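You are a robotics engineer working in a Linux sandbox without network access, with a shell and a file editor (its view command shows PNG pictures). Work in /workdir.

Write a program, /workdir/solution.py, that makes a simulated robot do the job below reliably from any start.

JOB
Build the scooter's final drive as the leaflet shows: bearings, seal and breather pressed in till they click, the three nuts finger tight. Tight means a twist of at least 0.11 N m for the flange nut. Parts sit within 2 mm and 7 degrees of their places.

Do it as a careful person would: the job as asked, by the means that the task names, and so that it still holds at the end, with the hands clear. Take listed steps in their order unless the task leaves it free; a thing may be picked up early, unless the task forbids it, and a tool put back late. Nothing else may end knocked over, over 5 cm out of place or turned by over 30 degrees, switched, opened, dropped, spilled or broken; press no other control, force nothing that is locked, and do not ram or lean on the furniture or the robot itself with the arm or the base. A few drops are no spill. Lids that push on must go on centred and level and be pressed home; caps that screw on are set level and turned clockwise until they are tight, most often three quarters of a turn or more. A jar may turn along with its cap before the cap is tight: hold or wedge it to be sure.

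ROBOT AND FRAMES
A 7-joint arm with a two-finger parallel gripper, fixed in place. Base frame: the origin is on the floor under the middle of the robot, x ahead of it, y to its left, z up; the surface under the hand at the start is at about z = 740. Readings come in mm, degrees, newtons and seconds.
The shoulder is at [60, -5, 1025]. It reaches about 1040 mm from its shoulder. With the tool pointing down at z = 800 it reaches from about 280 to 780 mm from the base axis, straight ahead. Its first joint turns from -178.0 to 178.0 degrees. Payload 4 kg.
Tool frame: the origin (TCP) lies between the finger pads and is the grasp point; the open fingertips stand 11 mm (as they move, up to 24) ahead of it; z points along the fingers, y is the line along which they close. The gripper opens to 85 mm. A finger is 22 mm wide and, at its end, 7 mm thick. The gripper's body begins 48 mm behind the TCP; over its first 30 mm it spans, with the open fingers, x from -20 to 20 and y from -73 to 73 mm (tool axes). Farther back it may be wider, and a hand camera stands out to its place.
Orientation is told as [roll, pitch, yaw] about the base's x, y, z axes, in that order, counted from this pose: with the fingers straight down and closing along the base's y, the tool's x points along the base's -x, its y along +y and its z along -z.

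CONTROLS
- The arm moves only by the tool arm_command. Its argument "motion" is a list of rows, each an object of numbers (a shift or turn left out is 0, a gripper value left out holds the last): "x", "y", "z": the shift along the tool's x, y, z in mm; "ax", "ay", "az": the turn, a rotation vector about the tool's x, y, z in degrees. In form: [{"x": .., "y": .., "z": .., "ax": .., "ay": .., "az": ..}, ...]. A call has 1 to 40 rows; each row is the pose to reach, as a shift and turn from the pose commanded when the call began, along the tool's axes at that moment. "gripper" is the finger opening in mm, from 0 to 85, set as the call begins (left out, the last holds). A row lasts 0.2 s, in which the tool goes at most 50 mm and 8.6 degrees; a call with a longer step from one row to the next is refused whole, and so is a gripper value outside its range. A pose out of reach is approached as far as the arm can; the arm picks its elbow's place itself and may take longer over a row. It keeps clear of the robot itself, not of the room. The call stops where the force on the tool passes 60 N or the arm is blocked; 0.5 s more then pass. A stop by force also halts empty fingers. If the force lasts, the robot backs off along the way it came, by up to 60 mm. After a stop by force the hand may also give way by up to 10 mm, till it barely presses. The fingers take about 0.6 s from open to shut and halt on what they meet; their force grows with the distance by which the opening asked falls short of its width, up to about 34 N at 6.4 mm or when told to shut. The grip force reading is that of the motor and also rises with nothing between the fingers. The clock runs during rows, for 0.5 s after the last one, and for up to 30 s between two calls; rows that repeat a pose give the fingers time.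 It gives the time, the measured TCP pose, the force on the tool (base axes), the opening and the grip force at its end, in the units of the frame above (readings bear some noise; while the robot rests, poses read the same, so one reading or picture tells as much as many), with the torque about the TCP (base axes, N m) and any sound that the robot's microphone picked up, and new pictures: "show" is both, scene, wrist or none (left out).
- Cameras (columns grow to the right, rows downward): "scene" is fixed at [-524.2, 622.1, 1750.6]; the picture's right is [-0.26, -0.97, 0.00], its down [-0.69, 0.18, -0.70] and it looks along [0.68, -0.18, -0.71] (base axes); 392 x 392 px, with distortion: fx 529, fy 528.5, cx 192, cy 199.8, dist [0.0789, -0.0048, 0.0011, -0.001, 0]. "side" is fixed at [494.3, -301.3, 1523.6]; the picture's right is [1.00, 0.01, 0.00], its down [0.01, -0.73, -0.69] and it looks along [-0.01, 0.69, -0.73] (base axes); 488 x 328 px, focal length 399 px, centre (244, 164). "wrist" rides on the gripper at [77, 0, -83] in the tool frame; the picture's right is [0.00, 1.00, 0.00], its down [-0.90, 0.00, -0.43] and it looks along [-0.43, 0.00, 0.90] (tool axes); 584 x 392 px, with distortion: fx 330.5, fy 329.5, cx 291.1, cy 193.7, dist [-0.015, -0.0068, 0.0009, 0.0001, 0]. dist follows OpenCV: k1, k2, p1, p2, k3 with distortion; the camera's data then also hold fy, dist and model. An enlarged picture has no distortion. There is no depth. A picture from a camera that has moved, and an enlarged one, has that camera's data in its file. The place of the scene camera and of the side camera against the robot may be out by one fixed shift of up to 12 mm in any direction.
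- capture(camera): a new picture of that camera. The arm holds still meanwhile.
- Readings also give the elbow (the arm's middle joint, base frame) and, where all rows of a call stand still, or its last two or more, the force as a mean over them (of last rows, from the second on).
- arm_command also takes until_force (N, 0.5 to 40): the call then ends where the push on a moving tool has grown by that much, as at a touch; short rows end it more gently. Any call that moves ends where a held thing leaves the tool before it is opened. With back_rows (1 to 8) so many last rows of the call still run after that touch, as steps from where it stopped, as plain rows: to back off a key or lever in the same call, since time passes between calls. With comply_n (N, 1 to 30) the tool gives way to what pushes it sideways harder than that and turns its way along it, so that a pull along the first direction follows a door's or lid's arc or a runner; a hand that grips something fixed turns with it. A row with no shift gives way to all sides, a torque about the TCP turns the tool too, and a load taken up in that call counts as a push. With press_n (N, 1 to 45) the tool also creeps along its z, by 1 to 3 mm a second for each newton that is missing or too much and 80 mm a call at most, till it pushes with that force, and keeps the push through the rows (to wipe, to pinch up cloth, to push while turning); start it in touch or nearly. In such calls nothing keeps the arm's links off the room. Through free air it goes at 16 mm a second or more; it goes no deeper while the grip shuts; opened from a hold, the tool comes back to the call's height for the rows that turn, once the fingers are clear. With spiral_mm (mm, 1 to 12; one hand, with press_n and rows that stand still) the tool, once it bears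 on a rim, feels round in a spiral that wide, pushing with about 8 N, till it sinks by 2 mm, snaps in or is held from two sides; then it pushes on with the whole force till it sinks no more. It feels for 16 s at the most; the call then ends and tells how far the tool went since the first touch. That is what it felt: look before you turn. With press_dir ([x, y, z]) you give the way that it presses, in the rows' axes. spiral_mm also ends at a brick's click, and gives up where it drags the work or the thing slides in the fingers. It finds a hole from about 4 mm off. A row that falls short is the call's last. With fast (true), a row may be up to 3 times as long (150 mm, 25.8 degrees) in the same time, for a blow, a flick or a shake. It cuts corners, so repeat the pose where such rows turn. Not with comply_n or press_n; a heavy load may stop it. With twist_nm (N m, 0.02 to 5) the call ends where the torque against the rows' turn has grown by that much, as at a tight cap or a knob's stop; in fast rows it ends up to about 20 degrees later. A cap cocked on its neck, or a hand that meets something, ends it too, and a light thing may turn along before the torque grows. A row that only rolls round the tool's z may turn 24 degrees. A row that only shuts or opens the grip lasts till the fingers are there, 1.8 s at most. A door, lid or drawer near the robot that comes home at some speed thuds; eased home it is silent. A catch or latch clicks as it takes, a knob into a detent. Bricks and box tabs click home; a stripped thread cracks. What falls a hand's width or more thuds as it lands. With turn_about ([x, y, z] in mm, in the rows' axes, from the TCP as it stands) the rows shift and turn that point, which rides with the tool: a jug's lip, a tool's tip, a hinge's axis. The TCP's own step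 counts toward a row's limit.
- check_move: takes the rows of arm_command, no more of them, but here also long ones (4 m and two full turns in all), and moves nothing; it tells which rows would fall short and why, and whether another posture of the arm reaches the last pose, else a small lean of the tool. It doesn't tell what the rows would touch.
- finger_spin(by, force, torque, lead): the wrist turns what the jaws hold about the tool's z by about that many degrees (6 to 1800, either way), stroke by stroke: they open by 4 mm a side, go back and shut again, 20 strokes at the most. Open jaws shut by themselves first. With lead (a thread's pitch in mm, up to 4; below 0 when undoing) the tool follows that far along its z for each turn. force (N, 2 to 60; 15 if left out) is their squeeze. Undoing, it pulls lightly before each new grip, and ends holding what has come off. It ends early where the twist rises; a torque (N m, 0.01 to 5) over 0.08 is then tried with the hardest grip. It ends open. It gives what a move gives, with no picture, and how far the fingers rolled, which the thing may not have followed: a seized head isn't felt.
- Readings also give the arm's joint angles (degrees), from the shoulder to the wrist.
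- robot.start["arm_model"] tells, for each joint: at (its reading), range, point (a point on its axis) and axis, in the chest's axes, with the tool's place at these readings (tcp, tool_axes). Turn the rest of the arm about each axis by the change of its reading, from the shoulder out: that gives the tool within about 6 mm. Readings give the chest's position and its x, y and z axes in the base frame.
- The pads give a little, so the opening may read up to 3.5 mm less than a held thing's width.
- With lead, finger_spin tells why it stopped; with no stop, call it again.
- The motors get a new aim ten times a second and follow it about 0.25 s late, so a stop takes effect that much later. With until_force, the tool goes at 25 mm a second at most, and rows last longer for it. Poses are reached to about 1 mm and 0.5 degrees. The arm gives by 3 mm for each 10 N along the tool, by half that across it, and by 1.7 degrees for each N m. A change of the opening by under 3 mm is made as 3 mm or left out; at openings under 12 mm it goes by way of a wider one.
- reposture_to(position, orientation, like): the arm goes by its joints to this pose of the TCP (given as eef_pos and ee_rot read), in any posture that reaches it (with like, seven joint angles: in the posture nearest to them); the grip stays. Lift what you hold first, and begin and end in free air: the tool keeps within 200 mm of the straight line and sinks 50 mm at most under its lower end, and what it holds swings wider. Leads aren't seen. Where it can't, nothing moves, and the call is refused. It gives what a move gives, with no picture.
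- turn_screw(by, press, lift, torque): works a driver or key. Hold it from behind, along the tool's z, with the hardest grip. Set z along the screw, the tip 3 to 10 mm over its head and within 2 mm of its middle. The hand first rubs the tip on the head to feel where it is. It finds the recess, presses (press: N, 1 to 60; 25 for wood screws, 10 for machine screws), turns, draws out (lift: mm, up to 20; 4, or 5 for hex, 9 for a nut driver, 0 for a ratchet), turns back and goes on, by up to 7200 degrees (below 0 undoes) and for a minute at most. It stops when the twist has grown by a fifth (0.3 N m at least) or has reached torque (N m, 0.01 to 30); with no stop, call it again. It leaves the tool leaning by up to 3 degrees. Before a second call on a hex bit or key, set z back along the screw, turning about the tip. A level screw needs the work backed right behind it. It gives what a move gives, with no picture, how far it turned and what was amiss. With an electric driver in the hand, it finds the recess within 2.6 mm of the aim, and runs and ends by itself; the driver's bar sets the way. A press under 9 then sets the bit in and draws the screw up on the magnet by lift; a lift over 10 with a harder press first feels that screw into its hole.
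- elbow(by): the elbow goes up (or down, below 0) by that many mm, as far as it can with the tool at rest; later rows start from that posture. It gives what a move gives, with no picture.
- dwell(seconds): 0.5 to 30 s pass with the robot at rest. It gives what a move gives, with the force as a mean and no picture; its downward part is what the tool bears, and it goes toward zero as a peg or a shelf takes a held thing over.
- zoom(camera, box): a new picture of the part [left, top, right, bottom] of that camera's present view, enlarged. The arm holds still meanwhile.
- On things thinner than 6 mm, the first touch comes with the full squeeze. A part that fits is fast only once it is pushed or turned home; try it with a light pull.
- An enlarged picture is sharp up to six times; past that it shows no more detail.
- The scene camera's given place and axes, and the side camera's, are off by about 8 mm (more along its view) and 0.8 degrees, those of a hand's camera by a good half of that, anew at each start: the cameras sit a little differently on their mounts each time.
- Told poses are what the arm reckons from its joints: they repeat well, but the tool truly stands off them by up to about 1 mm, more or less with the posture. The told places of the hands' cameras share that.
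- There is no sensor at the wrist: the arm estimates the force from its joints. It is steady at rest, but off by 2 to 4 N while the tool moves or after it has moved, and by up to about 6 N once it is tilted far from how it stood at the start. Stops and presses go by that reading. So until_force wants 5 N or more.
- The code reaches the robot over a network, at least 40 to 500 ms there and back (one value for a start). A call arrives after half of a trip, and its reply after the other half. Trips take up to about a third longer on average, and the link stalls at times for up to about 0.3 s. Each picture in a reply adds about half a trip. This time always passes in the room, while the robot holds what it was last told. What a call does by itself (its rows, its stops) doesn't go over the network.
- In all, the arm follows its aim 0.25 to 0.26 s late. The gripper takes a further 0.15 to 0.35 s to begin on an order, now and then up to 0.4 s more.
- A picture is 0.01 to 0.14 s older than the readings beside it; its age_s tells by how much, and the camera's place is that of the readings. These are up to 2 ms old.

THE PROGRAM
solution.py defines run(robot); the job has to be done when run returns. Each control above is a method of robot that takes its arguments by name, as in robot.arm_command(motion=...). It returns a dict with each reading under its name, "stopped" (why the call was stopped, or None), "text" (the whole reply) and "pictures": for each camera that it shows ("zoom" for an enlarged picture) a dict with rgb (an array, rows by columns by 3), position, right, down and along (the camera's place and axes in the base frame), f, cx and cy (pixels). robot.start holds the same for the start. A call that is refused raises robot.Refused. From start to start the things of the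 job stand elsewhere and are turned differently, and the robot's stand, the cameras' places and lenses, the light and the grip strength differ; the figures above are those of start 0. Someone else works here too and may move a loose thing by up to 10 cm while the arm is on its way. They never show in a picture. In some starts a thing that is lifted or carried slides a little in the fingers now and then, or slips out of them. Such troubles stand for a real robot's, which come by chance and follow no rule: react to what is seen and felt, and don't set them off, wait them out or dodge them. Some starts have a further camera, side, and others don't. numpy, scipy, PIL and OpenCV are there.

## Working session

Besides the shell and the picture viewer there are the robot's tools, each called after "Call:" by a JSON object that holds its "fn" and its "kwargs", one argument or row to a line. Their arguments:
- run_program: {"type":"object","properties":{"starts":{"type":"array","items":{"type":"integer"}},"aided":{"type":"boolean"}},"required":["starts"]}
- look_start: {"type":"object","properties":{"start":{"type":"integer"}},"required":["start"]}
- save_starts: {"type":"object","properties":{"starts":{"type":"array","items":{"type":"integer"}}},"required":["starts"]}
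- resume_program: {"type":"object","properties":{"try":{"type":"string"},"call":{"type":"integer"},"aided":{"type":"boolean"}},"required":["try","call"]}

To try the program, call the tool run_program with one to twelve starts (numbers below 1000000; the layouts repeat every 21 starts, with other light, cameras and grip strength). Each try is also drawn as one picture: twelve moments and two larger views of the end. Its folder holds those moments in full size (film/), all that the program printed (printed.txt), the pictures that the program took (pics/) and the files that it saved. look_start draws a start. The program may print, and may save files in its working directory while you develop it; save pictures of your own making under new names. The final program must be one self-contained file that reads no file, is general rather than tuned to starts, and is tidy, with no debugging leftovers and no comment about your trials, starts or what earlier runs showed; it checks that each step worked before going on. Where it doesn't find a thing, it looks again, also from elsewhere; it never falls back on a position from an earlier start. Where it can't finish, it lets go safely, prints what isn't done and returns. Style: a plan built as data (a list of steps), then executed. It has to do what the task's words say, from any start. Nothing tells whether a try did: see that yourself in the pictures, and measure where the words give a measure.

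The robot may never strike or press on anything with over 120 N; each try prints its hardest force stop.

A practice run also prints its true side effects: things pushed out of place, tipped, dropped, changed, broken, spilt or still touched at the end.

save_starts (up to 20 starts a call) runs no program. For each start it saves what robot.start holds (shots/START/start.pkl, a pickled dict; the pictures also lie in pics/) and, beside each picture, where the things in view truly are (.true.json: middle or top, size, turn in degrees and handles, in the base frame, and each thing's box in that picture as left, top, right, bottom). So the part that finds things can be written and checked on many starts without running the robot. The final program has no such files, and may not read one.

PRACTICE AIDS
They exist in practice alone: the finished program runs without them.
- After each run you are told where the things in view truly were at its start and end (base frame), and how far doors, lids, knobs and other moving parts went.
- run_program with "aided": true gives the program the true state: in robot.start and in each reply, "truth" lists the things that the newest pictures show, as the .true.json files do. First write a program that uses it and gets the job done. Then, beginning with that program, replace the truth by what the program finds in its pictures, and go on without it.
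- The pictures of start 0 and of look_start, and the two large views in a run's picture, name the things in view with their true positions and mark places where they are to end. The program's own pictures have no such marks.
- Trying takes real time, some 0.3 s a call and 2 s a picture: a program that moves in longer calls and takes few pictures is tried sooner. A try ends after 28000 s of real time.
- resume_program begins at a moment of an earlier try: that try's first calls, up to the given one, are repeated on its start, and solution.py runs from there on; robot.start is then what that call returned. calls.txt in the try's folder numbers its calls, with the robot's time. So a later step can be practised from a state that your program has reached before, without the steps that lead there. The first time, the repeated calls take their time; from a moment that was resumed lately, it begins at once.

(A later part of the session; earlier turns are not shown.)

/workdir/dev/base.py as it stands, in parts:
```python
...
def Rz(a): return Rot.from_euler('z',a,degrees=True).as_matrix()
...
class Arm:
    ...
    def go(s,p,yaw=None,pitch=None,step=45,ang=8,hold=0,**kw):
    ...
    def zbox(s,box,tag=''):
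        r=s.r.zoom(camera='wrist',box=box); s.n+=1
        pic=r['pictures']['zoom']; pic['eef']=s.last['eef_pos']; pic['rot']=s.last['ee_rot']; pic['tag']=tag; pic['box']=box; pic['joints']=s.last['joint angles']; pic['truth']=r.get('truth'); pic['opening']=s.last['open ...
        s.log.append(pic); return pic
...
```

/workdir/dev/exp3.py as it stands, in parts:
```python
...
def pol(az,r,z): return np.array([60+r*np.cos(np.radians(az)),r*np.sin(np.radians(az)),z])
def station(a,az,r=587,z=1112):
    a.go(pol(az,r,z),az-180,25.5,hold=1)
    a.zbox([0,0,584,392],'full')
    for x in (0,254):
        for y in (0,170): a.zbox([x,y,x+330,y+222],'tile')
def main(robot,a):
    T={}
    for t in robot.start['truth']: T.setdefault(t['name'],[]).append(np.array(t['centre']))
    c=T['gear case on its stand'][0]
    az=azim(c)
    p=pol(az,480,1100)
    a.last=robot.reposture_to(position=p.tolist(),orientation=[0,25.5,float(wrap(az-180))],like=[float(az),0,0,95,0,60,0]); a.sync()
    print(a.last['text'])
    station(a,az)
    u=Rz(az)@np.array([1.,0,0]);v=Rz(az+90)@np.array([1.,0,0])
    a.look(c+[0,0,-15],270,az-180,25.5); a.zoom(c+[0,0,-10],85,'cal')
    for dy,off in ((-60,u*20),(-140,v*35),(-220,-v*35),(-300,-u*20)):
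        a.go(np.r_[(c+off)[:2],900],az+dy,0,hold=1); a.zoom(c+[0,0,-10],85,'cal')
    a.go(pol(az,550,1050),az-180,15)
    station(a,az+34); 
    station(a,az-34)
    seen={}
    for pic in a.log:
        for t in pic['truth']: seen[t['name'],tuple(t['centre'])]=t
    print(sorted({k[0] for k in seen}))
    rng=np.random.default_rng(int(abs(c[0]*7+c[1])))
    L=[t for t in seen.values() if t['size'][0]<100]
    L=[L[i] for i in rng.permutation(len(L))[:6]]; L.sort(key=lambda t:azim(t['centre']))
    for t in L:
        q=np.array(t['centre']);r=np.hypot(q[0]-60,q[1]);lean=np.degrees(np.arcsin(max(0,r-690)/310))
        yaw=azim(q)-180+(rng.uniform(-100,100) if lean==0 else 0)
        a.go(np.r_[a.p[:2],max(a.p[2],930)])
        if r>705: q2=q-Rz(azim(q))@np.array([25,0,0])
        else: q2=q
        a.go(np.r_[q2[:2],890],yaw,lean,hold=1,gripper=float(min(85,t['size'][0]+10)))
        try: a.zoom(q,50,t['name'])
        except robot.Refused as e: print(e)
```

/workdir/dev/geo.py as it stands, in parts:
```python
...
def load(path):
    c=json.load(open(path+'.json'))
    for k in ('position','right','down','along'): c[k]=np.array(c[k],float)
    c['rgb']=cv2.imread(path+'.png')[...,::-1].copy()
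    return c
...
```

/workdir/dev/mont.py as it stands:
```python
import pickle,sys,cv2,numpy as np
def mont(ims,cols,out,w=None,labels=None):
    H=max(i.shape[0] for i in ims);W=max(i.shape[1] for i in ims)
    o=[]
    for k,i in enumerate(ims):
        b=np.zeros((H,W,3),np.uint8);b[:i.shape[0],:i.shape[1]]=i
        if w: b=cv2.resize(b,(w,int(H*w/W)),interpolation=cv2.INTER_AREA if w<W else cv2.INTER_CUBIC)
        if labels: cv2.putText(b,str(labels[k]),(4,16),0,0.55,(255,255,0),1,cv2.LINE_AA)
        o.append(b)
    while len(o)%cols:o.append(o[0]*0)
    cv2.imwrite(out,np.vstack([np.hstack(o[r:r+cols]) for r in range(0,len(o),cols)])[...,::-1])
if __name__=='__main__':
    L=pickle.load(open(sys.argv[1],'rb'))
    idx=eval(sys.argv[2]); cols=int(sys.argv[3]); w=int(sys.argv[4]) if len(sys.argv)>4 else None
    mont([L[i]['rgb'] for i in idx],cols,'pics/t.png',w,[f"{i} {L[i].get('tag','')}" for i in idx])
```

View /workdir/pics/t.png

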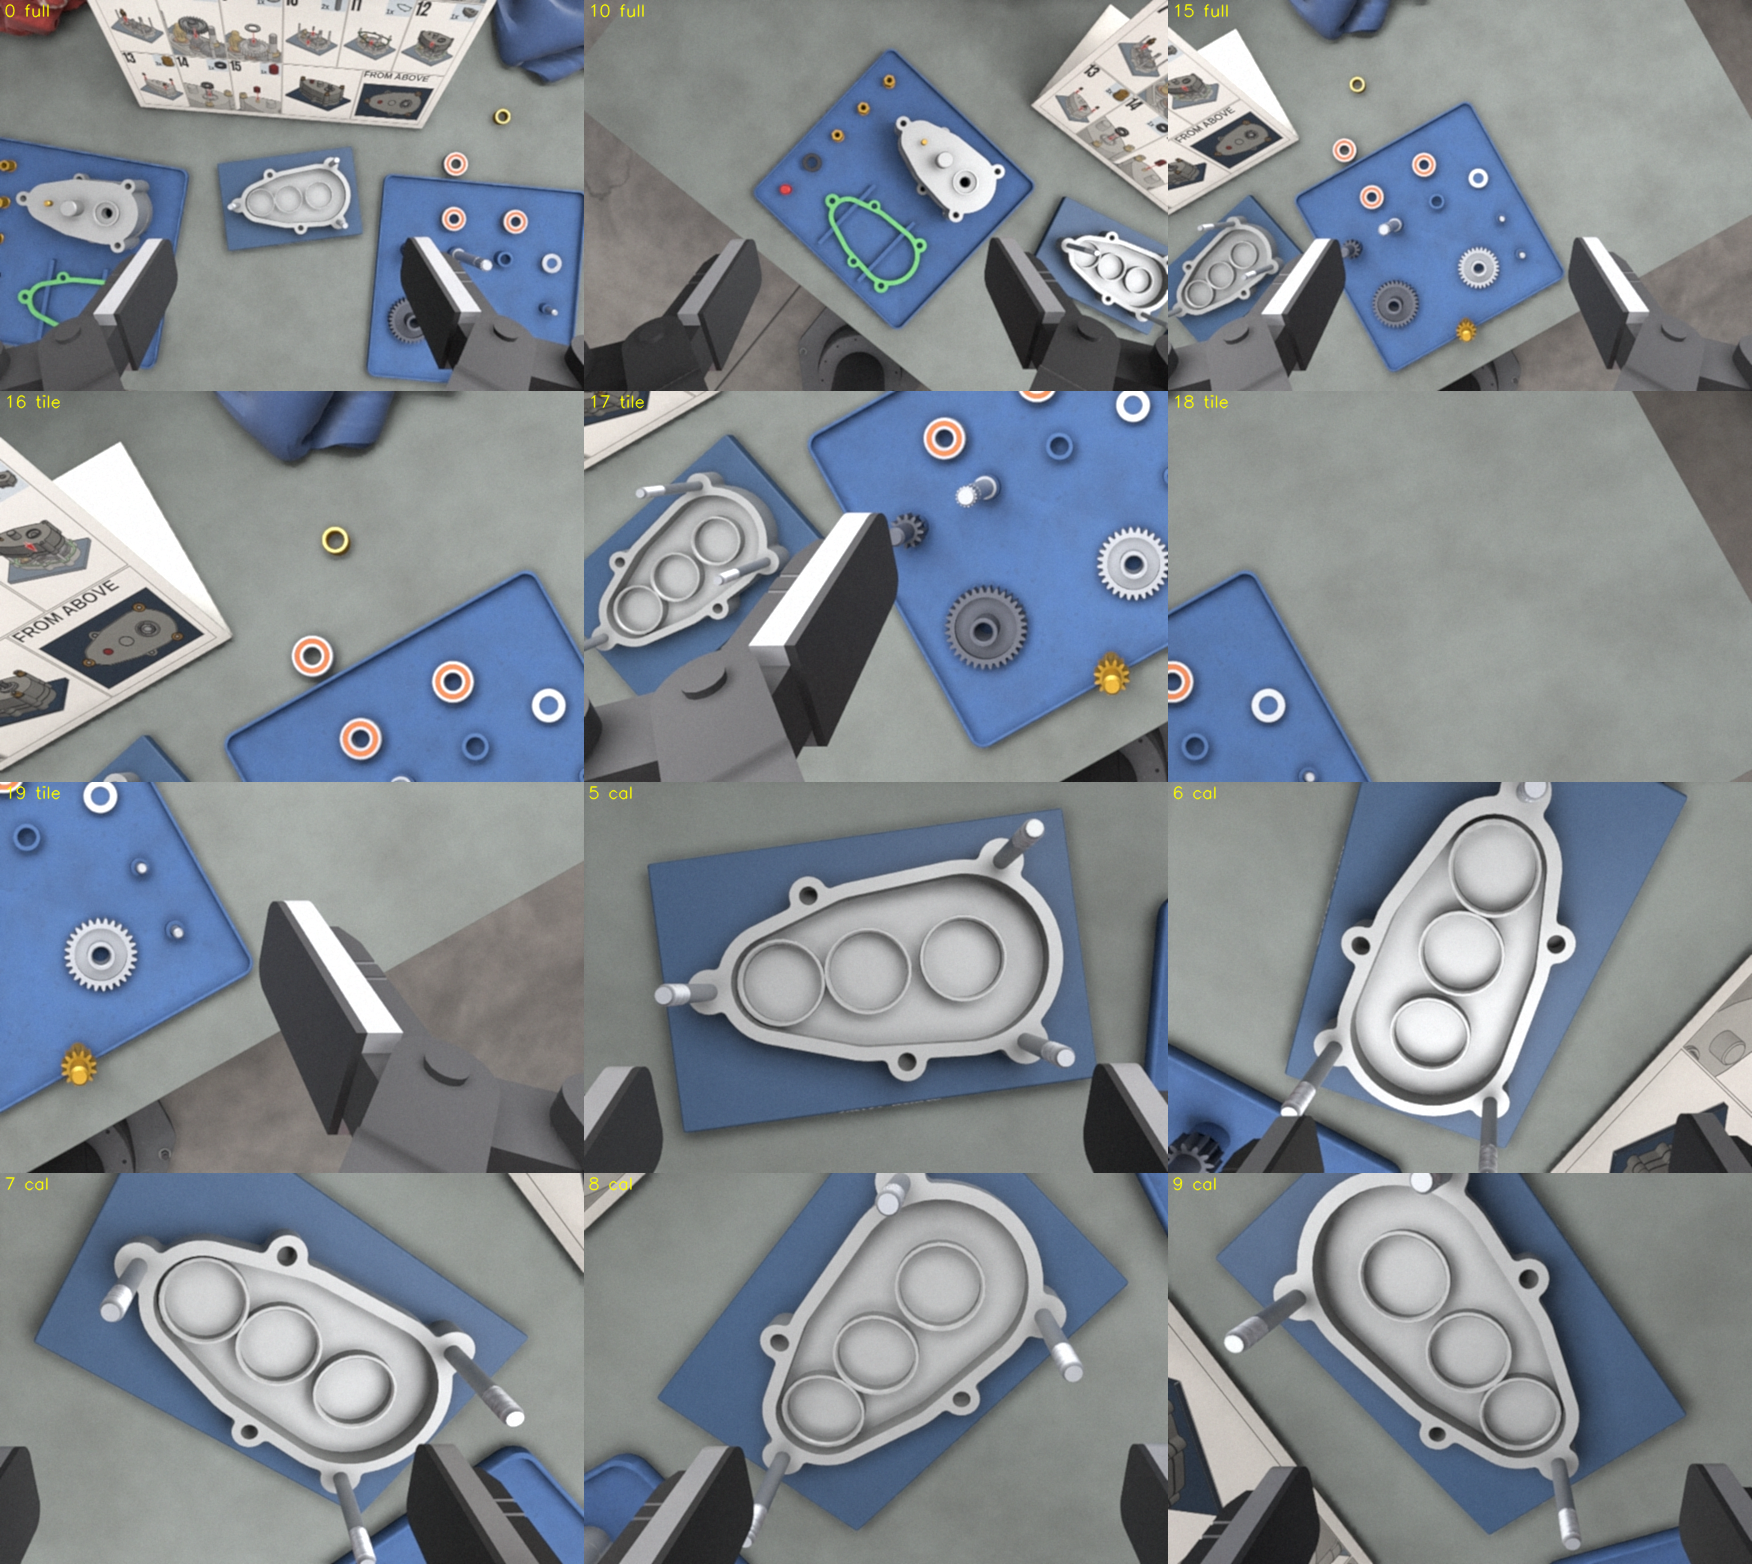

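```bash
cd /workdir; python3 - <<'EOF'
s=open('dev/exp3.py').read()
s=s.replace("""def station(a,az,r=587,z=1112):
    a.go(pol(az,r,z),az-180,25.5,hold=1)
    a.zbox([0,0,584,392],'full')
    for x in (0,254):
        for y in (0,170): a.zbox([x,y,x+330,y+222],'tile')""","""def station(a,az,r=587,z=1112):
    a.go(pol(az,r,z),az-180,25.5,hold=1)
    for y in (0,156): a.zbox([116,y,468,y+236],'tile')""")
s=s.replace("    station(a,az)\n","    station(a,az); a.zbox([0,0,584,392],'full')\n")
s=s.replace("""    station(a,az+34); 
    station(a,az-34)""","""    for d in (44,22,-22,-44): station(a,az+d)""")
s=s.replace("    print(a.last['text'])\n","").replace("    print(sorted({k[0] for k in seen}))\n","")
s=s.replace("    L=[t for t in seen.values() if t['size'][0]<100]\n","""    L=[t for t in seen.values() if t['size'][0]<100]
    nut=max((t for t in L if 'nut' in t['name']),key=lambda t:(Rz(-t['yaw'])@t['centre'])[1])
    for k,n in ((3,'seal'),(4,'breather')): L.append(dict(name=n,size=[28],centre=np.array(nut['centre'])+Rz(nut['yaw'])@[0,-55*k,0]))
""")
open('dev/exp3.py','w').write(s)
EOF
cat dev/base.py dev/exp3.py > solution.py
```

```text
(no output)
```

Call:
{"fn": "run_program", "kwargs": {
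  "starts": [2,3,4,5,6,7,8,12,14,17,18,19],
  "aided": true
}}

```text
start 2: the program ran to its end; ended at 65 s after 46 calls; force stops 0; side effects: none; picture: runs/008_start2/film.png
truly, at the start (base frame, mm): gear case on its stand middle [390.0, 436.0, 783.0], turned 120.0 degrees; dark countershaft middle [486.0, 253.0, 770.0], turned -50.0 degrees; long output shaft middle [531.0, 199.0, 785.0], turned -50.0 degrees; golden input shaft middle [575.0, 145.0, 770.0], turned -50.0 degrees; large final gear middle [416.0, 178.0, 754.0], turned -50.0 degrees; smaller counter gear middle [485.0, 120.0, 752.0], turned -1.0 degrees; bronze collar middle [581.0, 375.0, 744.0], turned -21.0 degrees; countershaft washer middle [620.0, 91.0, 752.0], turned -50.0 degrees; case dowel middle [567.0, 48.0, 755.0], turned -50.0 degrees; case dowel middle [521.0, 10.0, 755.0], turned -50.0 degrees; green case gasket middle [94.0, 509.0, 752.0], turned -43.0 degrees; gear case cover middle [194.0, 617.0, 774.0], turned -43.0 degrees; ball bearing middle [538.0, 296.0, 749.0], turned -50.0 degrees; ball bearing middle [591.0, 226.0, 749.0], turned 125.0 degrees; ball bearing middle [628.0, 189.0, 749.0], turned -50.0 degrees; flange nut middle [120.0, 737.0, 750.0], turned -43.0 degrees
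truly, at the end (base frame, mm): gear case on its stand middle [390.0, 436.0, 783.0], turned 120.0 degrees; dark countershaft middle [486.0, 253.0, 770.0], turned -50.0 degrees; long output shaft middle [531.0, 199.0, 785.0], turned -50.0 degrees; golden input shaft middle [575.0, 145.0, 770.0], turned -50.0 degrees; large final gear middle [416.0, 178.0, 754.0], turned -50.0 degrees; smaller counter gear middle [485.0, 120.0, 752.0], turned -1.0 degrees; bronze collar middle [581.0, 375.0, 744.0], turned -21.0 degrees; countershaft washer middle [620.0, 91.0, 752.0], turned -50.0 degrees; case dowel middle [567.0, 48.0, 755.0], turned -50.0 degrees; case dowel middle [521.0, 10.0, 755.0], turned -50.0 degrees; green case gasket middle [94.0, 509.0, 752.0], turned -43.0 degrees; gear case cover middle [194.0, 617.0, 774.0], turned -43.0 degrees; ball bearing middle [538.0, 296.0, 749.0], turned -50.0 degrees; ball bearing middle [591.0, 226.0, 749.0], turned 125.0 degrees; ball bearing middle [628.0, 189.0, 749.0], turned -50.0 degrees; flange nut middle [120.0, 737.0, 750.0], turned -43.0 degrees
look [369.6 409.1 929.9] -127 25.5 -> [370.4, 408.2, 930.5] [0.5, 25.5, -127.2] [51.8, 20.3, -1.5, 111.6, 3.0, 22.7, -3.0] [-0.2, -0.2, -1.3]

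start 3: the program ran to its end; ended at 69 s after 46 calls; force stops 0; side effects: none; picture: runs/008_start3/film.png
truly, at the start (base frame, mm): gear case on its stand middle [379.0, 485.0, 783.0], turned -52.0 degrees; dark countershaft middle [482.0, 322.0, 770.0], turned -42.0 degrees; long output shaft middle [534.0, 275.0, 785.0], turned -42.0 degrees; golden input shaft middle [585.0, 199.0, 769.0], turned 171.0 degrees; large final gear middle [423.0, 238.0, 754.0], turned -42.0 degrees; smaller counter gear middle [508.0, 119.0, 752.0], turned -52.0 degrees; bronze collar middle [577.0, 443.0, 744.0], turned -101.0 degrees; countershaft washer middle [637.0, 181.0, 752.0], turned -42.0 degrees; green case gasket middle [96.0, 575.0, 752.0], turned -45.0 degrees; gear case cover middle [196.0, 662.0, 774.0], turned -51.0 degrees; ball bearing middle [518.0, 383.0, 749.0], turned -82.0 degrees; ball bearing middle [580.0, 325.0, 749.0], turned -42.0 degrees; ball bearing middle [631.0, 278.0, 749.0], turned -42.0 degrees; flange nut middle [131.0, 803.0, 750.0], turned -45.0 degrees; flange nut middle [92.0, 764.0, 750.0], turned -45.0 degrees; flange nut middle [53.0, 725.0, 750.0], turned -45.0 degrees
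truly, at the end (base frame, mm): gear case on its stand middle [379.0, 485.0, 783.0], turned -52.0 degrees; dark countershaft middle [482.0, 322.0, 770.0], turned -42.0 degrees; long output shaft middle [534.0, 275.0, 785.0], turned -42.0 degrees; golden input shaft middle [585.0, 199.0, 769.0], turned 171.0 degrees; large final gear middle [423.0, 238.0, 754.0], turned -42.0 degrees; smaller counter gear middle [508.0, 119.0, 752.0], turned -52.0 degrees; bronze collar middle [577.0, 443.0, 744.0], turned -101.0 degrees; countershaft washer middle [637.0, 181.0, 752.0], turned -42.0 degrees; green case gasket middle [96.0, 575.0, 752.0], turned -45.0 degrees; gear case cover middle [196.0, 662.0, 774.0], turned -51.0 degrees; ball bearing middle [518.0, 383.0, 749.0], turned -82.0 degrees; ball bearing middle [580.0, 325.0, 749.0], turned -42.0 degrees; ball bearing middle [631.0, 278.0, 749.0], turned -42.0 degrees; flange nut middle [131.0, 803.0, 750.0], turned -45.0 degrees; flange nut middle [92.0, 764.0, 750.0], turned -45.0 degrees; flange nut middle [53.0, 725.0, 750.0], turned -45.0 degrees
look [360.4 456.8 929.9] -123 25.5 -> [360.2, 455.9, 929.8] [-0.1, 25.6, -123.6] [55.0, 23.9, -2.0, 105.7, 2.0, 24.8, -1.9] [0.8, 1.5, -0.7]

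start 4: the program ran to its end; ended at 67 s after 46 calls; force stops 0; side effects: none; picture: runs/008_start4/film.png
truly, at the start (base frame, mm): gear case on its stand middle [498.0, 339.0, 783.0], turned -45.0 degrees; dark countershaft middle [605.0, 159.0, 770.0], turned -45.0 degrees; long output shaft middle [654.0, 110.0, 785.0], turned -45.0 degrees; golden input shaft middle [780.0, 95.0, 769.0], turned 9.0 degrees; large final gear middle [542.0, 78.0, 754.0], turned -45.0 degrees; smaller counter gear middle [590.0, -10.0, 752.0], turned 69.0 degrees; bronze collar middle [811.0, 142.0, 744.0], turned 66.0 degrees; countershaft washer middle [753.0, 11.0, 752.0], turned -45.0 degrees; case dowel middle [705.0, -37.0, 755.0], turned -45.0 degrees; case dowel middle [663.0, -80.0, 755.0], turned -45.0 degrees; green case gasket middle [169.0, 420.0, 752.0], turned -45.0 degrees; gear case cover middle [273.0, 524.0, 774.0], turned -45.0 degrees; ball bearing middle [809.0, 240.0, 745.0], turned -91.0 degrees; ball bearing middle [663.0, 22.0, 749.0], turned 129.0 degrees; ball bearing middle [723.0, 151.0, 749.0], turned 116.0 degrees; flange nut middle [204.0, 647.0, 750.0], turned -45.0 degrees
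truly, at the end (base frame, mm): gear case on its stand middle [498.0, 339.0, 783.0], turned -45.0 degrees; dark countershaft middle [605.0, 159.0, 770.0], turned -45.0 degrees; long output shaft middle [654.0, 110.0, 785.0], turned -45.0 degrees; golden input shaft middle [780.0, 95.0, 769.0], turned 9.0 degrees; large final gear middle [542.0, 78.0, 754.0], turned -45.0 degrees; smaller counter gear middle [590.0, -10.0, 752.0], turned 69.0 degrees; bronze collar middle [811.0, 142.0, 744.0], turned 66.0 degrees; countershaft washer middle [753.0, 11.0, 752.0], turned -45.0 degrees; case dowel middle [705.0, -37.0, 755.0], turned -45.0 degrees; case dowel middle [663.0, -80.0, 755.0], turned -45.0 degrees; green case gasket middle [169.0, 420.0, 752.0], turned -45.0 degrees; gear case cover middle [273.0, 524.0, 774.0], turned -45.0 degrees; ball bearing middle [809.0, 240.0, 745.0], turned -91.0 degrees; ball bearing middle [663.0, 22.0, 749.0], turned 129.0 degrees; ball bearing middle [723.0, 151.0, 749.0], turned 116.0 degrees; flange nut middle [204.0, 647.0, 750.0], turned -45.0 degrees
look [471.3 318.3 929.9] -142 25.5 -> [472.0, 318.4, 930.0] [0.2, 25.8, -142.2] [36.7, 21.0, -1.2, 110.6, 1.4, 22.5, -1.1] [2.3, -0.8, 1.6]

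start 5: the program ran to its end; ended at 72 s after 46 calls; force stops 0; side effects: none; picture: runs/008_start5/film.png
truly, at the start (base frame, mm): gear case on its stand middle [525.0, 287.0, 783.0], turned 42.0 degrees; dark countershaft middle [605.0, 159.0, 770.0], turned -45.0 degrees; long output shaft middle [654.0, 110.0, 785.0], turned -45.0 degrees; golden input shaft middle [704.0, 60.0, 770.0], turned -45.0 degrees; large final gear middle [542.0, 78.0, 754.0], turned -45.0 degrees; smaller counter gear middle [663.0, 0.0, 752.0], turned 47.0 degrees; bronze collar middle [827.0, 124.0, 744.0], turned 39.0 degrees; countershaft washer middle [753.0, 11.0, 752.0], turned -45.0 degrees; case dowel middle [705.0, -37.0, 755.0], turned -45.0 degrees; case dowel middle [663.0, -80.0, 755.0], turned -45.0 degrees; green case gasket middle [198.0, 423.0, 752.0], turned -38.0 degrees; gear case cover middle [308.0, 528.0, 774.0], turned 147.0 degrees; ball bearing middle [793.0, 224.0, 745.0], turned -49.0 degrees; ball bearing middle [677.0, 170.0, 749.0], turned -126.0 degrees; ball bearing middle [752.0, 108.0, 749.0], turned -45.0 degrees; flange nut middle [204.0, 653.0, 750.0], turned -38.0 degrees
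truly, at the end (base frame, mm): gear case on its stand middle [525.0, 287.0, 783.0], turned 42.0 degrees; dark countershaft middle [605.0, 159.0, 770.0], turned -45.0 degrees; long output shaft middle [654.0, 110.0, 785.0], turned -45.0 degrees; golden input shaft middle [704.0, 60.0, 770.0], turned -45.0 degrees; large final gear middle [542.0, 78.0, 754.0], turned -45.0 degrees; smaller counter gear middle [663.0, 0.0, 752.0], turned 47.0 degrees; bronze collar middle [827.0, 124.0, 744.0], turned 39.0 degrees; countershaft washer middle [753.0, 11.0, 752.0], turned -45.0 degrees; case dowel middle [705.0, -37.0, 755.0], turned -45.0 degrees; case dowel middle [663.0, -80.0, 755.0], turned -45.0 degrees; green case gasket middle [198.0, 423.0, 752.0], turned -38.0 degrees; gear case cover middle [308.0, 528.0, 774.0], turned 147.0 degrees; ball bearing middle [793.0, 224.0, 745.0], turned -49.0 degrees; ball bearing middle [677.0, 170.0, 749.0], turned -126.0 degrees; ball bearing middle [752.0, 108.0, 749.0], turned -45.0 degrees; flange nut middle [204.0, 653.0, 750.0], turned -38.0 degrees
look [496.3 269.3 929.9] -148 25.5 -> [495.9, 269.8, 930.2] [0.1, 25.5, -148.3] [31.0, 20.3, -0.9, 111.7, 1.3, 22.5, -1.1] [0.6, 0.6, -0.1]

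start 6: the program ran to its end; ended at 72 s after 46 calls; force stops 0; side effects: none; picture: runs/008_start6/film.png
truly, at the start (base frame, mm): gear case on its stand middle [432.0, 393.0, 783.0], turned -43.0 degrees; dark countershaft middle [534.0, 230.0, 770.0], turned -45.0 degrees; long output shaft middle [583.0, 180.0, 785.0], turned -45.0 degrees; golden input shaft middle [554.0, -21.0, 769.0], turned -133.0 degrees; large final gear middle [471.0, 148.0, 754.0], turned -45.0 degrees; smaller counter gear middle [557.0, 68.0, 752.0], turned -59.0 degrees; bronze collar middle [607.0, 270.0, 748.0], turned -159.0 degrees; countershaft washer middle [682.0, 81.0, 752.0], turned -45.0 degrees; case dowel middle [634.0, 33.0, 755.0], turned -45.0 degrees; case dowel middle [592.0, -9.0, 755.0], turned -45.0 degrees; green case gasket middle [112.0, 469.0, 752.0], turned -48.0 degrees; gear case cover middle [222.0, 567.0, 774.0], turned -48.0 degrees; ball bearing middle [742.0, 236.0, 745.0], turned -32.0 degrees; ball bearing middle [631.0, 228.0, 749.0], turned -45.0 degrees; ball bearing middle [698.0, 182.0, 749.0], turned -157.0 degrees; flange nut middle [160.0, 694.0, 750.0], turned -48.0 degrees
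truly, at the end (base frame, mm): gear case on its stand middle [432.0, 393.0, 783.0], turned -43.0 degrees; dark countershaft middle [534.0, 230.0, 770.0], turned -45.0 degrees; long output shaft middle [583.0, 180.0, 785.0], turned -45.0 degrees; golden input shaft middle [554.0, -21.0, 769.0], turned -133.0 degrees; large final gear middle [471.0, 148.0, 754.0], turned -45.0 degrees; smaller counter gear middle [557.0, 68.0, 752.0], turned -59.0 degrees; bronze collar middle [607.0, 270.0, 748.0], turned -159.0 degrees; countershaft washer middle [682.0, 81.0, 752.0], turned -45.0 degrees; green case gasket middle [112.0, 469.0, 752.0], turned -48.0 degrees; gear case cover middle [222.0, 567.0, 774.0], turned -48.0 degrees; ball bearing middle [742.0, 236.0, 745.0], turned -32.0 degrees; ball bearing middle [631.0, 228.0, 749.0], turned -45.0 degrees; ball bearing middle [698.0, 182.0, 749.0], turned -157.0 degrees; flange nut middle [160.0, 694.0, 750.0], turned -48.0 degrees; flange nut middle [119.0, 657.0, 750.0], turned -48.0 degrees; flange nut middle [78.0, 621.0, 750.0], turned -48.0 degrees
look [408.8 368.5 929.9] -133 25.5 -> [408.3, 368.4, 930.4] [-0.3, 25.7, -133.4] [44.6, 19.6, -2.0, 112.9, 0.6, 21.8, -0.1] [2.4, 0.7, 2.5]

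start 7: the program ran to its end; ended at 69 s after 46 calls; force stops 0; side effects: none; picture: runs/008_start7/film.png
truly, at the start (base frame, mm): gear case on its stand middle [623.0, -35.0, 783.0], turned 104.0 degrees; dark countershaft middle [590.0, -215.0, 770.0], turned -90.0 degrees; long output shaft middle [590.0, -285.0, 785.0], turned -90.0 degrees; golden input shaft middle [590.0, -355.0, 770.0], turned -90.0 degrees; large final gear middle [488.0, -228.0, 754.0], turned -90.0 degrees; smaller counter gear middle [488.0, -332.0, 752.0], turned -90.0 degrees; bronze collar middle [728.0, -199.0, 744.0], turned -73.0 degrees; countershaft washer middle [590.0, -425.0, 752.0], turned -90.0 degrees; case dowel middle [522.0, -425.0, 755.0], turned -90.0 degrees; case dowel middle [462.0, -425.0, 755.0], turned -90.0 degrees; green case gasket middle [462.0, 275.0, 752.0], turned -90.0 degrees; gear case cover middle [609.0, 275.0, 774.0], turned -90.0 degrees; ball bearing middle [724.0, -368.0, 745.0], turned -70.0 degrees; ball bearing middle [658.0, -285.0, 749.0], turned -90.0 degrees; ball bearing middle [643.0, -377.0, 749.0], turned -47.0 degrees; flange nut middle [647.0, 410.0, 750.0], turned -90.0 degrees
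truly, at the end (base frame, mm): gear case on its stand middle [623.0, -35.0, 783.0], turned 104.0 degrees; dark countershaft middle [590.0, -215.0, 770.0], turned -90.0 degrees; long output shaft middle [590.0, -285.0, 785.0], turned -90.0 degrees; golden input shaft middle [590.0, -355.0, 770.0], turned -90.0 degrees; large final gear middle [488.0, -228.0, 754.0], turned -90.0 degrees; smaller counter gear middle [488.0, -332.0, 752.0], turned -90.0 degrees; bronze collar middle [728.0, -199.0, 744.0], turned -73.0 degrees; countershaft washer middle [590.0, -425.0, 752.0], turned -90.0 degrees; green case gasket middle [462.0, 275.0, 752.0], turned -90.0 degrees; gear case cover middle [609.0, 275.0, 774.0], turned -90.0 degrees; ball bearing middle [724.0, -368.0, 745.0], turned -70.0 degrees; ball bearing middle [658.0, -285.0, 749.0], turned -90.0 degrees; ball bearing middle [643.0, -377.0, 749.0], turned -47.0 degrees; flange nut middle [647.0, 410.0, 750.0], turned -90.0 degrees; flange nut middle [592.0, 411.0, 750.0], turned -90.0 degrees; flange nut middle [537.0, 411.0, 750.0], turned -90.0 degrees
look [589.3 -32.9 929.9] -184 25.5 -> [589.1, -33.4, 930.7] [0.0, 25.4, 176.8] [-3.8, 22.1, 0.2, 108.4, -1.0, 24.1, 1.5] [-0.6, -0.7, 1.2]

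start 8: the program ran to its end; ended at 66 s after 47 calls; force stops 0; side effects: none; picture: runs/008_start8/film.png
truly, at the start (base frame, mm): gear case on its stand middle [455.0, 353.0, 783.0], turned -121.0 degrees; dark countershaft middle [569.0, 194.0, 770.0], turned -45.0 degrees; long output shaft middle [619.0, 145.0, 785.0], turned -45.0 degrees; golden input shaft middle [701.0, 93.0, 769.0], turned 24.0 degrees; large final gear middle [506.0, 113.0, 754.0], turned -45.0 degrees; smaller counter gear middle [596.0, 29.0, 752.0], turned 141.0 degrees; bronze collar middle [769.0, 229.0, 744.0], turned -84.0 degrees; countershaft washer middle [718.0, 46.0, 752.0], turned -45.0 degrees; case dowel middle [670.0, -2.0, 755.0], turned -45.0 degrees; case dowel middle [627.0, -45.0, 755.0], turned -45.0 degrees; green case gasket middle [149.0, 431.0, 752.0], turned -44.0 degrees; gear case cover middle [251.0, 537.0, 774.0], turned -44.0 degrees; ball bearing middle [826.0, 163.0, 745.0], turned 110.0 degrees; ball bearing middle [709.0, 170.0, 749.0], turned 74.0 degrees; ball bearing middle [583.0, -56.0, 749.0], turned 119.0 degrees; flange nut middle [180.0, 659.0, 750.0], turned -44.0 degrees
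truly, at the end (base frame, mm): gear case on its stand middle [455.0, 353.0, 783.0], turned -121.0 degrees; dark countershaft middle [569.0, 194.0, 770.0], turned -45.0 degrees; long output shaft middle [619.0, 145.0, 785.0], turned -45.0 degrees; golden input shaft middle [701.0, 93.0, 769.0], turned 24.0 degrees; large final gear middle [506.0, 113.0, 754.0], turned -45.0 degrees; smaller counter gear middle [596.0, 29.0, 752.0], turned 141.0 degrees; bronze collar middle [769.0, 229.0, 744.0], turned -84.0 degrees; countershaft washer middle [718.0, 46.0, 752.0], turned -45.0 degrees; case dowel middle [670.0, -2.0, 755.0], turned -45.0 degrees; case dowel middle [627.0, -45.0, 755.0], turned -45.0 degrees; green case gasket middle [149.0, 431.0, 752.0], turned -44.0 degrees; gear case cover middle [251.0, 537.0, 774.0], turned -44.0 degrees; ball bearing middle [826.0, 163.0, 745.0], turned 110.0 degrees; ball bearing middle [709.0, 170.0, 749.0], turned 74.0 degrees; ball bearing middle [583.0, -56.0, 749.0], turned 119.0 degrees; flange nut middle [180.0, 659.0, 750.0], turned -44.0 degrees
look [429.8 330.5 929.9] -138 25.5 -> [429.4, 330.5, 930.7] [0.0, 25.6, -137.8] [40.0, 18.4, -1.9, 114.7, 1.3, 21.3, -0.6] [1.6, 2.1, -0.7]

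start 12: the program ran to its end; ended at 73 s after 46 calls; force stops 0; side effects: none; picture: runs/008_start12/film.png
truly, at the start (base frame, mm): gear case on its stand middle [488.0, 304.0, 783.0], turned -45.0 degrees; dark countershaft middle [605.0, 159.0, 770.0], turned -45.0 degrees; long output shaft middle [654.0, 110.0, 785.0], turned -45.0 degrees; golden input shaft middle [689.0, 180.0, 769.0], turned -162.0 degrees; large final gear middle [542.0, 78.0, 754.0], turned -45.0 degrees; smaller counter gear middle [610.0, -50.0, 752.0], turned 30.0 degrees; bronze collar middle [831.0, 158.0, 744.0], turned -163.0 degrees; countershaft washer middle [753.0, 11.0, 752.0], turned -45.0 degrees; case dowel middle [705.0, -37.0, 755.0], turned -45.0 degrees; case dowel middle [663.0, -80.0, 755.0], turned -45.0 degrees; green case gasket middle [208.0, 409.0, 752.0], turned -33.0 degrees; gear case cover middle [288.0, 532.0, 774.0], turned -33.0 degrees; ball bearing middle [640.0, 305.0, 745.0], turned 117.0 degrees; ball bearing middle [761.0, 116.0, 749.0], turned 171.0 degrees; ball bearing middle [664.0, 19.0, 749.0], turned 3.0 degrees; flange nut middle [196.0, 639.0, 750.0], turned -33.0 degrees
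truly, at the end (base frame, mm): gear case on its stand middle [488.0, 304.0, 783.0], turned -45.0 degrees; dark countershaft middle [605.0, 159.0, 770.0], turned -45.0 degrees; long output shaft middle [654.0, 110.0, 785.0], turned -45.0 degrees; golden input shaft middle [689.0, 180.0, 769.0], turned -162.0 degrees; large final gear middle [542.0, 78.0, 754.0], turned -45.0 degrees; smaller counter gear middle [610.0, -50.0, 752.0], turned 30.0 degrees; bronze collar middle [831.0, 158.0, 744.0], turned -163.0 degrees; countershaft washer middle [753.0, 11.0, 752.0], turned -45.0 degrees; case dowel middle [705.0, -37.0, 755.0], turned -45.0 degrees; case dowel middle [663.0, -80.0, 755.0], turned -45.0 degrees; green case gasket middle [208.0, 409.0, 752.0], turned -33.0 degrees; gear case cover middle [288.0, 532.0, 774.0], turned -33.0 degrees; ball bearing middle [640.0, 305.0, 745.0], turned 117.0 degrees; ball bearing middle [761.0, 116.0, 749.0], turned 171.0 degrees; ball bearing middle [664.0, 19.0, 749.0], turned 3.0 degrees; flange nut middle [196.0, 639.0, 750.0], turned -33.0 degrees
look [460.5 284.4 929.9] -145 25.5 -> [460.5, 284.6, 930.5] [0.1, 25.7, -144.6] [34.1, 17.9, -1.5, 115.5, 1.5, 20.9, -1.3] [-0.4, 0.4, -1.4]

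start 14: the program ran to its end; ended at 61 s after 46 calls; force stops 0; side effects: none; picture: runs/008_start14/film.png
truly, at the start (base frame, mm): gear case on its stand middle [399.0, 444.0, 783.0], turned -41.0 degrees; dark countershaft middle [499.0, 265.0, 770.0], turned -45.0 degrees; long output shaft middle [548.0, 216.0, 785.0], turned -45.0 degrees; golden input shaft middle [598.0, 166.0, 770.0], turned -45.0 degrees; large final gear middle [436.0, 184.0, 754.0], turned -45.0 degrees; smaller counter gear middle [517.0, 144.0, 752.0], turned 55.0 degrees; bronze collar middle [573.0, 379.0, 744.0], turned -5.0 degrees; countershaft washer middle [647.0, 117.0, 752.0], turned -45.0 degrees; case dowel middle [599.0, 69.0, 755.0], turned -45.0 degrees; case dowel middle [556.0, 26.0, 755.0], turned -45.0 degrees; green case gasket middle [72.0, 514.0, 752.0], turned -40.0 degrees; gear case cover middle [168.0, 626.0, 774.0], turned -40.0 degrees; ball bearing middle [698.0, 281.0, 745.0], turned -125.0 degrees; ball bearing middle [596.0, 264.0, 749.0], turned -45.0 degrees; ball bearing middle [665.0, 214.0, 749.0], turned -140.0 degrees; flange nut middle [89.0, 743.0, 750.0], turned -40.0 degrees
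truly, at the end (base frame, mm): gear case on its stand middle [399.0, 444.0, 783.0], turned -41.0 degrees; dark countershaft middle [499.0, 265.0, 770.0], turned -45.0 degrees; long output shaft middle [548.0, 216.0, 785.0], turned -45.0 degrees; golden input shaft middle [598.0, 166.0, 770.0], turned -45.0 degrees; large final gear middle [436.0, 184.0, 754.0], turned -45.0 degrees; smaller counter gear middle [517.0, 144.0, 752.0], turned 55.0 degrees; bronze collar middle [573.0, 379.0, 744.0], turned -5.0 degrees; countershaft washer middle [647.0, 117.0, 752.0], turned -45.0 degrees; green case gasket middle [72.0, 514.0, 752.0], turned -40.0 degrees; gear case cover middle [168.0, 626.0, 774.0], turned -40.0 degrees; ball bearing middle [698.0, 281.0, 745.0], turned -125.0 degrees; ball bearing middle [596.0, 264.0, 749.0], turned -45.0 degrees; ball bearing middle [665.0, 214.0, 749.0], turned -140.0 degrees; flange nut middle [89.0, 743.0, 750.0], turned -40.0 degrees; flange nut middle [53.0, 701.0, 750.0], turned -40.0 degrees; flange nut middle [17.0, 659.0, 750.0], turned -40.0 degrees
look [378.5 417.2 929.9] -127 25.5 -> [378.9, 417.8, 930.3] [0.0, 25.9, -127.4] [50.7, 21.6, -2.2, 109.7, 1.9, 22.8, -1.5] [-0.3, 1.1, 1.9]

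start 17: the program ran to its end; ended at 73 s after 47 calls; force stops 0; side effects: none; picture: runs/008_start17/film.png
truly, at the start (base frame, mm): gear case on its stand middle [592.0, 26.0, 783.0], turned -80.0 degrees; dark countershaft middle [540.0, -165.0, 770.0], turned -90.0 degrees; long output shaft middle [540.0, -235.0, 785.0], turned -90.0 degrees; golden input shaft middle [552.0, -320.0, 769.0], turned -43.0 degrees; large final gear middle [438.0, -178.0, 754.0], turned -90.0 degrees; smaller counter gear middle [407.0, -284.0, 752.0], turned 163.0 degrees; bronze collar middle [663.0, -327.0, 744.0], turned 53.0 degrees; countershaft washer middle [540.0, -375.0, 752.0], turned -90.0 degrees; case dowel middle [472.0, -375.0, 755.0], turned -90.0 degrees; case dowel middle [412.0, -375.0, 755.0], turned -90.0 degrees; green case gasket middle [416.0, 313.0, 752.0], turned -91.0 degrees; gear case cover middle [563.0, 310.0, 774.0], turned -91.0 degrees; ball bearing middle [629.0, -144.0, 749.0], turned 32.0 degrees; ball bearing middle [608.0, -235.0, 749.0], turned -90.0 degrees; ball bearing middle [608.0, -305.0, 749.0], turned -90.0 degrees; flange nut middle [604.0, 445.0, 750.0], turned -91.0 degrees
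truly, at the end (base frame, mm): gear case on its stand middle [592.0, 26.0, 783.0], turned -80.0 degrees; dark countershaft middle [540.0, -165.0, 770.0], turned -90.0 degrees; long output shaft middle [540.0, -235.0, 785.0], turned -90.0 degrees; golden input shaft middle [552.0, -320.0, 769.0], turned -43.0 degrees; large final gear middle [438.0, -178.0, 754.0], turned -90.0 degrees; smaller counter gear middle [407.0, -284.0, 752.0], turned 163.0 degrees; countershaft washer middle [540.0, -375.0, 752.0], turned -90.0 degrees; green case gasket middle [416.0, 313.0, 752.0], turned -91.0 degrees; gear case cover middle [563.0, 310.0, 774.0], turned -91.0 degrees; ball bearing middle [629.0, -144.0, 749.0], turned 32.0 degrees; ball bearing middle [608.0, -235.0, 749.0], turned -90.0 degrees; ball bearing middle [608.0, -305.0, 749.0], turned -90.0 degrees; flange nut middle [604.0, 445.0, 750.0], turned -91.0 degrees; flange nut middle [549.0, 446.0, 750.0], turned -91.0 degrees; oil seal middle [439.0, 448.0, 748.0], turned -91.0 degrees; red breather cap middle [384.0, 449.0, 751.0], turned -91.0 degrees
look [558.3  24.4 929.9] -177 25.5 -> [559.4, 24.1, 930.0] [0.1, 25.8, -176.9] [3.5, 18.7, 1.3, 114.3, -1.7, 21.2, 2.2] [1.0, 2.0, 3.2]

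start 18: the program ran to its end; ended at 71 s after 46 calls; force stops 0; side effects: none; picture: runs/008_start18/film.png
truly, at the start (base frame, mm): gear case on its stand middle [549.0, 367.0, 783.0], turned -31.0 degrees; dark countershaft middle [640.0, 194.0, 770.0], turned -45.0 degrees; long output shaft middle [689.0, 145.0, 785.0], turned -45.0 degrees; golden input shaft middle [722.0, 64.0, 769.0], turned -139.0 degrees; large final gear middle [577.0, 113.0, 754.0], turned -45.0 degrees; smaller counter gear middle [629.0, 4.0, 752.0], turned -91.0 degrees; bronze collar middle [830.0, 74.0, 748.0], turned -87.0 degrees; countershaft washer middle [788.0, 46.0, 752.0], turned -45.0 degrees; case dowel middle [740.0, -2.0, 755.0], turned -45.0 degrees; case dowel middle [698.0, -45.0, 755.0], turned -45.0 degrees; green case gasket middle [194.0, 444.0, 752.0], turned -49.0 degrees; gear case cover middle [334.0, 703.0, 770.0], turned 128.0 degrees; ball bearing middle [744.0, 274.0, 745.0], turned 49.0 degrees; ball bearing middle [738.0, 193.0, 749.0], turned -45.0 degrees; ball bearing middle [787.0, 144.0, 749.0], turned -45.0 degrees; flange nut middle [244.0, 668.0, 750.0], turned -49.0 degrees
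truly, at the end (base frame, mm): gear case on its stand middle [549.0, 367.0, 783.0], turned -31.0 degrees; dark countershaft middle [640.0, 194.0, 770.0], turned -45.0 degrees; long output shaft middle [689.0, 145.0, 785.0], turned -45.0 degrees; golden input shaft middle [722.0, 64.0, 769.0], turned -139.0 degrees; large final gear middle [577.0, 113.0, 754.0], turned -45.0 degrees; smaller counter gear middle [629.0, 4.0, 752.0], turned -91.0 degrees; bronze collar middle [830.0, 74.0, 748.0], turned -87.0 degrees; countershaft washer middle [788.0, 46.0, 752.0], turned -45.0 degrees; case dowel middle [740.0, -2.0, 755.0], turned -45.0 degrees; case dowel middle [698.0, -45.0, 755.0], turned -45.0 degrees; green case gasket middle [194.0, 444.0, 752.0], turned -49.0 degrees; gear case cover middle [334.0, 703.0, 770.0], turned 128.0 degrees; ball bearing middle [744.0, 274.0, 745.0], turned 49.0 degrees; ball bearing middle [738.0, 193.0, 749.0], turned -45.0 degrees; ball bearing middle [787.0, 144.0, 749.0], turned -45.0 degrees; flange nut middle [244.0, 668.0, 750.0], turned -49.0 degrees
look [522.  346.7 929.9] -143 25.5 -> [521.8, 347.0, 929.7] [-0.2, 25.6, -143.1] [35.8, 27.4, -1.1, 99.7, 0.4, 27.3, -0.1] [-1.0, 0.3, 0.3]

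start 19: the program ran to its end; ended at 60 s after 46 calls; force stops 0; side effects: none; picture: runs/008_start19/film.png
truly, at the start (base frame, mm): gear case on its stand middle [373.0, 425.0, 783.0], turned 31.0 degrees; dark countershaft middle [479.0, 256.0, 770.0], turned -42.0 degrees; long output shaft middle [531.0, 209.0, 785.0], turned -42.0 degrees; golden input shaft middle [582.0, 162.0, 770.0], turned -42.0 degrees; large final gear middle [420.0, 172.0, 754.0], turned -42.0 degrees; smaller counter gear middle [497.0, 102.0, 752.0], turned -42.0 degrees; bronze collar middle [741.0, 294.0, 744.0], turned 5.0 degrees; countershaft washer middle [634.0, 114.0, 752.0], turned -42.0 degrees; case dowel middle [588.0, 64.0, 755.0], turned -42.0 degrees; case dowel middle [548.0, 20.0, 755.0], turned -42.0 degrees; green case gasket middle [72.0, 499.0, 752.0], turned -41.0 degrees; gear case cover middle [200.0, 586.0, 774.0], turned 139.0 degrees; ball bearing middle [524.0, 306.0, 749.0], turned -42.0 degrees; ball bearing middle [576.0, 259.0, 749.0], turned -42.0 degrees; ball bearing middle [628.0, 212.0, 749.0], turned -42.0 degrees; flange nut middle [89.0, 728.0, 750.0], turned -41.0 degrees
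truly, at the end (base frame, mm): gear case on its stand middle [373.0, 425.0, 783.0], turned 31.0 degrees; dark countershaft middle [479.0, 256.0, 770.0], turned -42.0 degrees; long output shaft middle [531.0, 209.0, 785.0], turned -42.0 degrees; golden input shaft middle [582.0, 162.0, 770.0], turned -42.0 degrees; large final gear middle [420.0, 172.0, 754.0], turned -42.0 degrees; smaller counter gear middle [497.0, 102.0, 752.0], turned -42.0 degrees; bronze collar middle [741.0, 294.0, 744.0], turned 5.0 degrees; countershaft washer middle [634.0, 114.0, 752.0], turned -42.0 degrees; case dowel middle [588.0, 64.0, 755.0], turned -42.0 degrees; case dowel middle [548.0, 20.0, 755.0], turned -42.0 degrees; green case gasket middle [72.0, 499.0, 752.0], turned -41.0 degrees; gear case cover middle [200.0, 586.0, 774.0], turned 139.0 degrees; ball bearing middle [524.0, 306.0, 749.0], turned -42.0 degrees; ball bearing middle [576.0, 259.0, 749.0], turned -42.0 degrees; ball bearing middle [628.0, 212.0, 749.0], turned -42.0 degrees; flange nut middle [89.0, 728.0, 750.0], turned -41.0 degrees
look [353.  397.8 929.9] -126 25.5 -> [352.0, 397.5, 929.4] [-0.3, 25.5, -126.7] [51.6, 18.2, -2.2, 115.1, 1.4, 21.2, -1.4] [-0.9, 1.9, -0.3]
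```

```bash
cd /workdir; ls runs; df -h . | tail -1; du -sh runs
```

```text
003_start0
004_start0
005_start0
006_start0
007_start1
007_start15
007_start9
008_start12
008_start14
008_start17
008_start18
008_start19
008_start2
008_start3
008_start4
008_start5
008_start6
008_start7
008_start8
/dev/vda        252G  2.0G   80G   3% /
520M	runs
```

```bash
cd /workdir; ls dev runs
python3 -c "
import pickle
L=pickle.load(open('runs/008_start17/log.pkl','rb'))
print([(i,c['tag']) for i,c in enumerate(L)])
print({t['name']:t['size'] for c in L for t in c['truth']})
"
python3 - <<'EOF'
import sys;sys.path.insert(0,'dev')
from mont import *
ims=[];lab=[]
for s in (2,3,4,5,6,7,8,12,14,17,18,19):
    L=pickle.load(open(f'runs/008_start{s}/log.pkl','rb'))
    for i in (2,12,-1,-3): ims.append(L[i]['rgb']);lab.append(f"{s} {L[i]['tag']}")
mont(ims,8,'pics/t.png',245,lab)
EOF
```

```text
dev:
ba0.py
ba1.pkl
ba1.py
ba2.py
ba3.py
base.py
cal0.npy
dist.py
efit.py
exp1.py
exp2.py
exp3.py
geo.py
m2.py
mont.py
side.py

runs:
003_start0
004_start0
005_start0
006_start0
007_start1
007_start15
007_start9
008_start12
008_start14
008_start17
008_start18
008_start19
008_start2
008_start3
008_start4
008_start5
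008_start6
008_start7
008_start8
[(0, 'tile'), (1, 'tile'), (2, 'full'), (3, 'cal'), (4, 'cal'), (5, 'cal'), (6, 'cal'), (7, 'cal'), (8, 'tile'), (9, 'tile'), (10, 'tile'), (11, 'tile'), (12, 'tile'), (13, 'tile'), (14, 'tile'), (15, 'tile'), (16, 'case dowel'), (17, 'case dowel'), (18, 'smaller counter gear'), (19, 'countershaft washer'), (20, 'bronze collar'), (21, 'breather')]
{'gear case on its stand': [200.0, 130.0, 86.0], 'dark countershaft': [28.0, 28.0, 50.0], 'long output shaft': [19.0, 19.0, 80.0], 'golden input shaft': [28.0, 28.0, 50.0], 'large final gear': [68.0, 68.0, 20.0], 'smaller counter gear': [60.0, 60.0, 16.0], 'bronze collar': [22.0, 22.0, 9.0], 'countershaft washer': [28.0, 28.0, 2.0], 'case dowel': [8.0, 8.0, 22.0], 'green case gasket': [170.0, 102.0, 2.0], 'gear case cover': [170.0, 102.0, 60.0], 'ball bearing': [35.0, 35.0, 11.0], 'flange nut': [18.0, 18.0, 12.0]}
```

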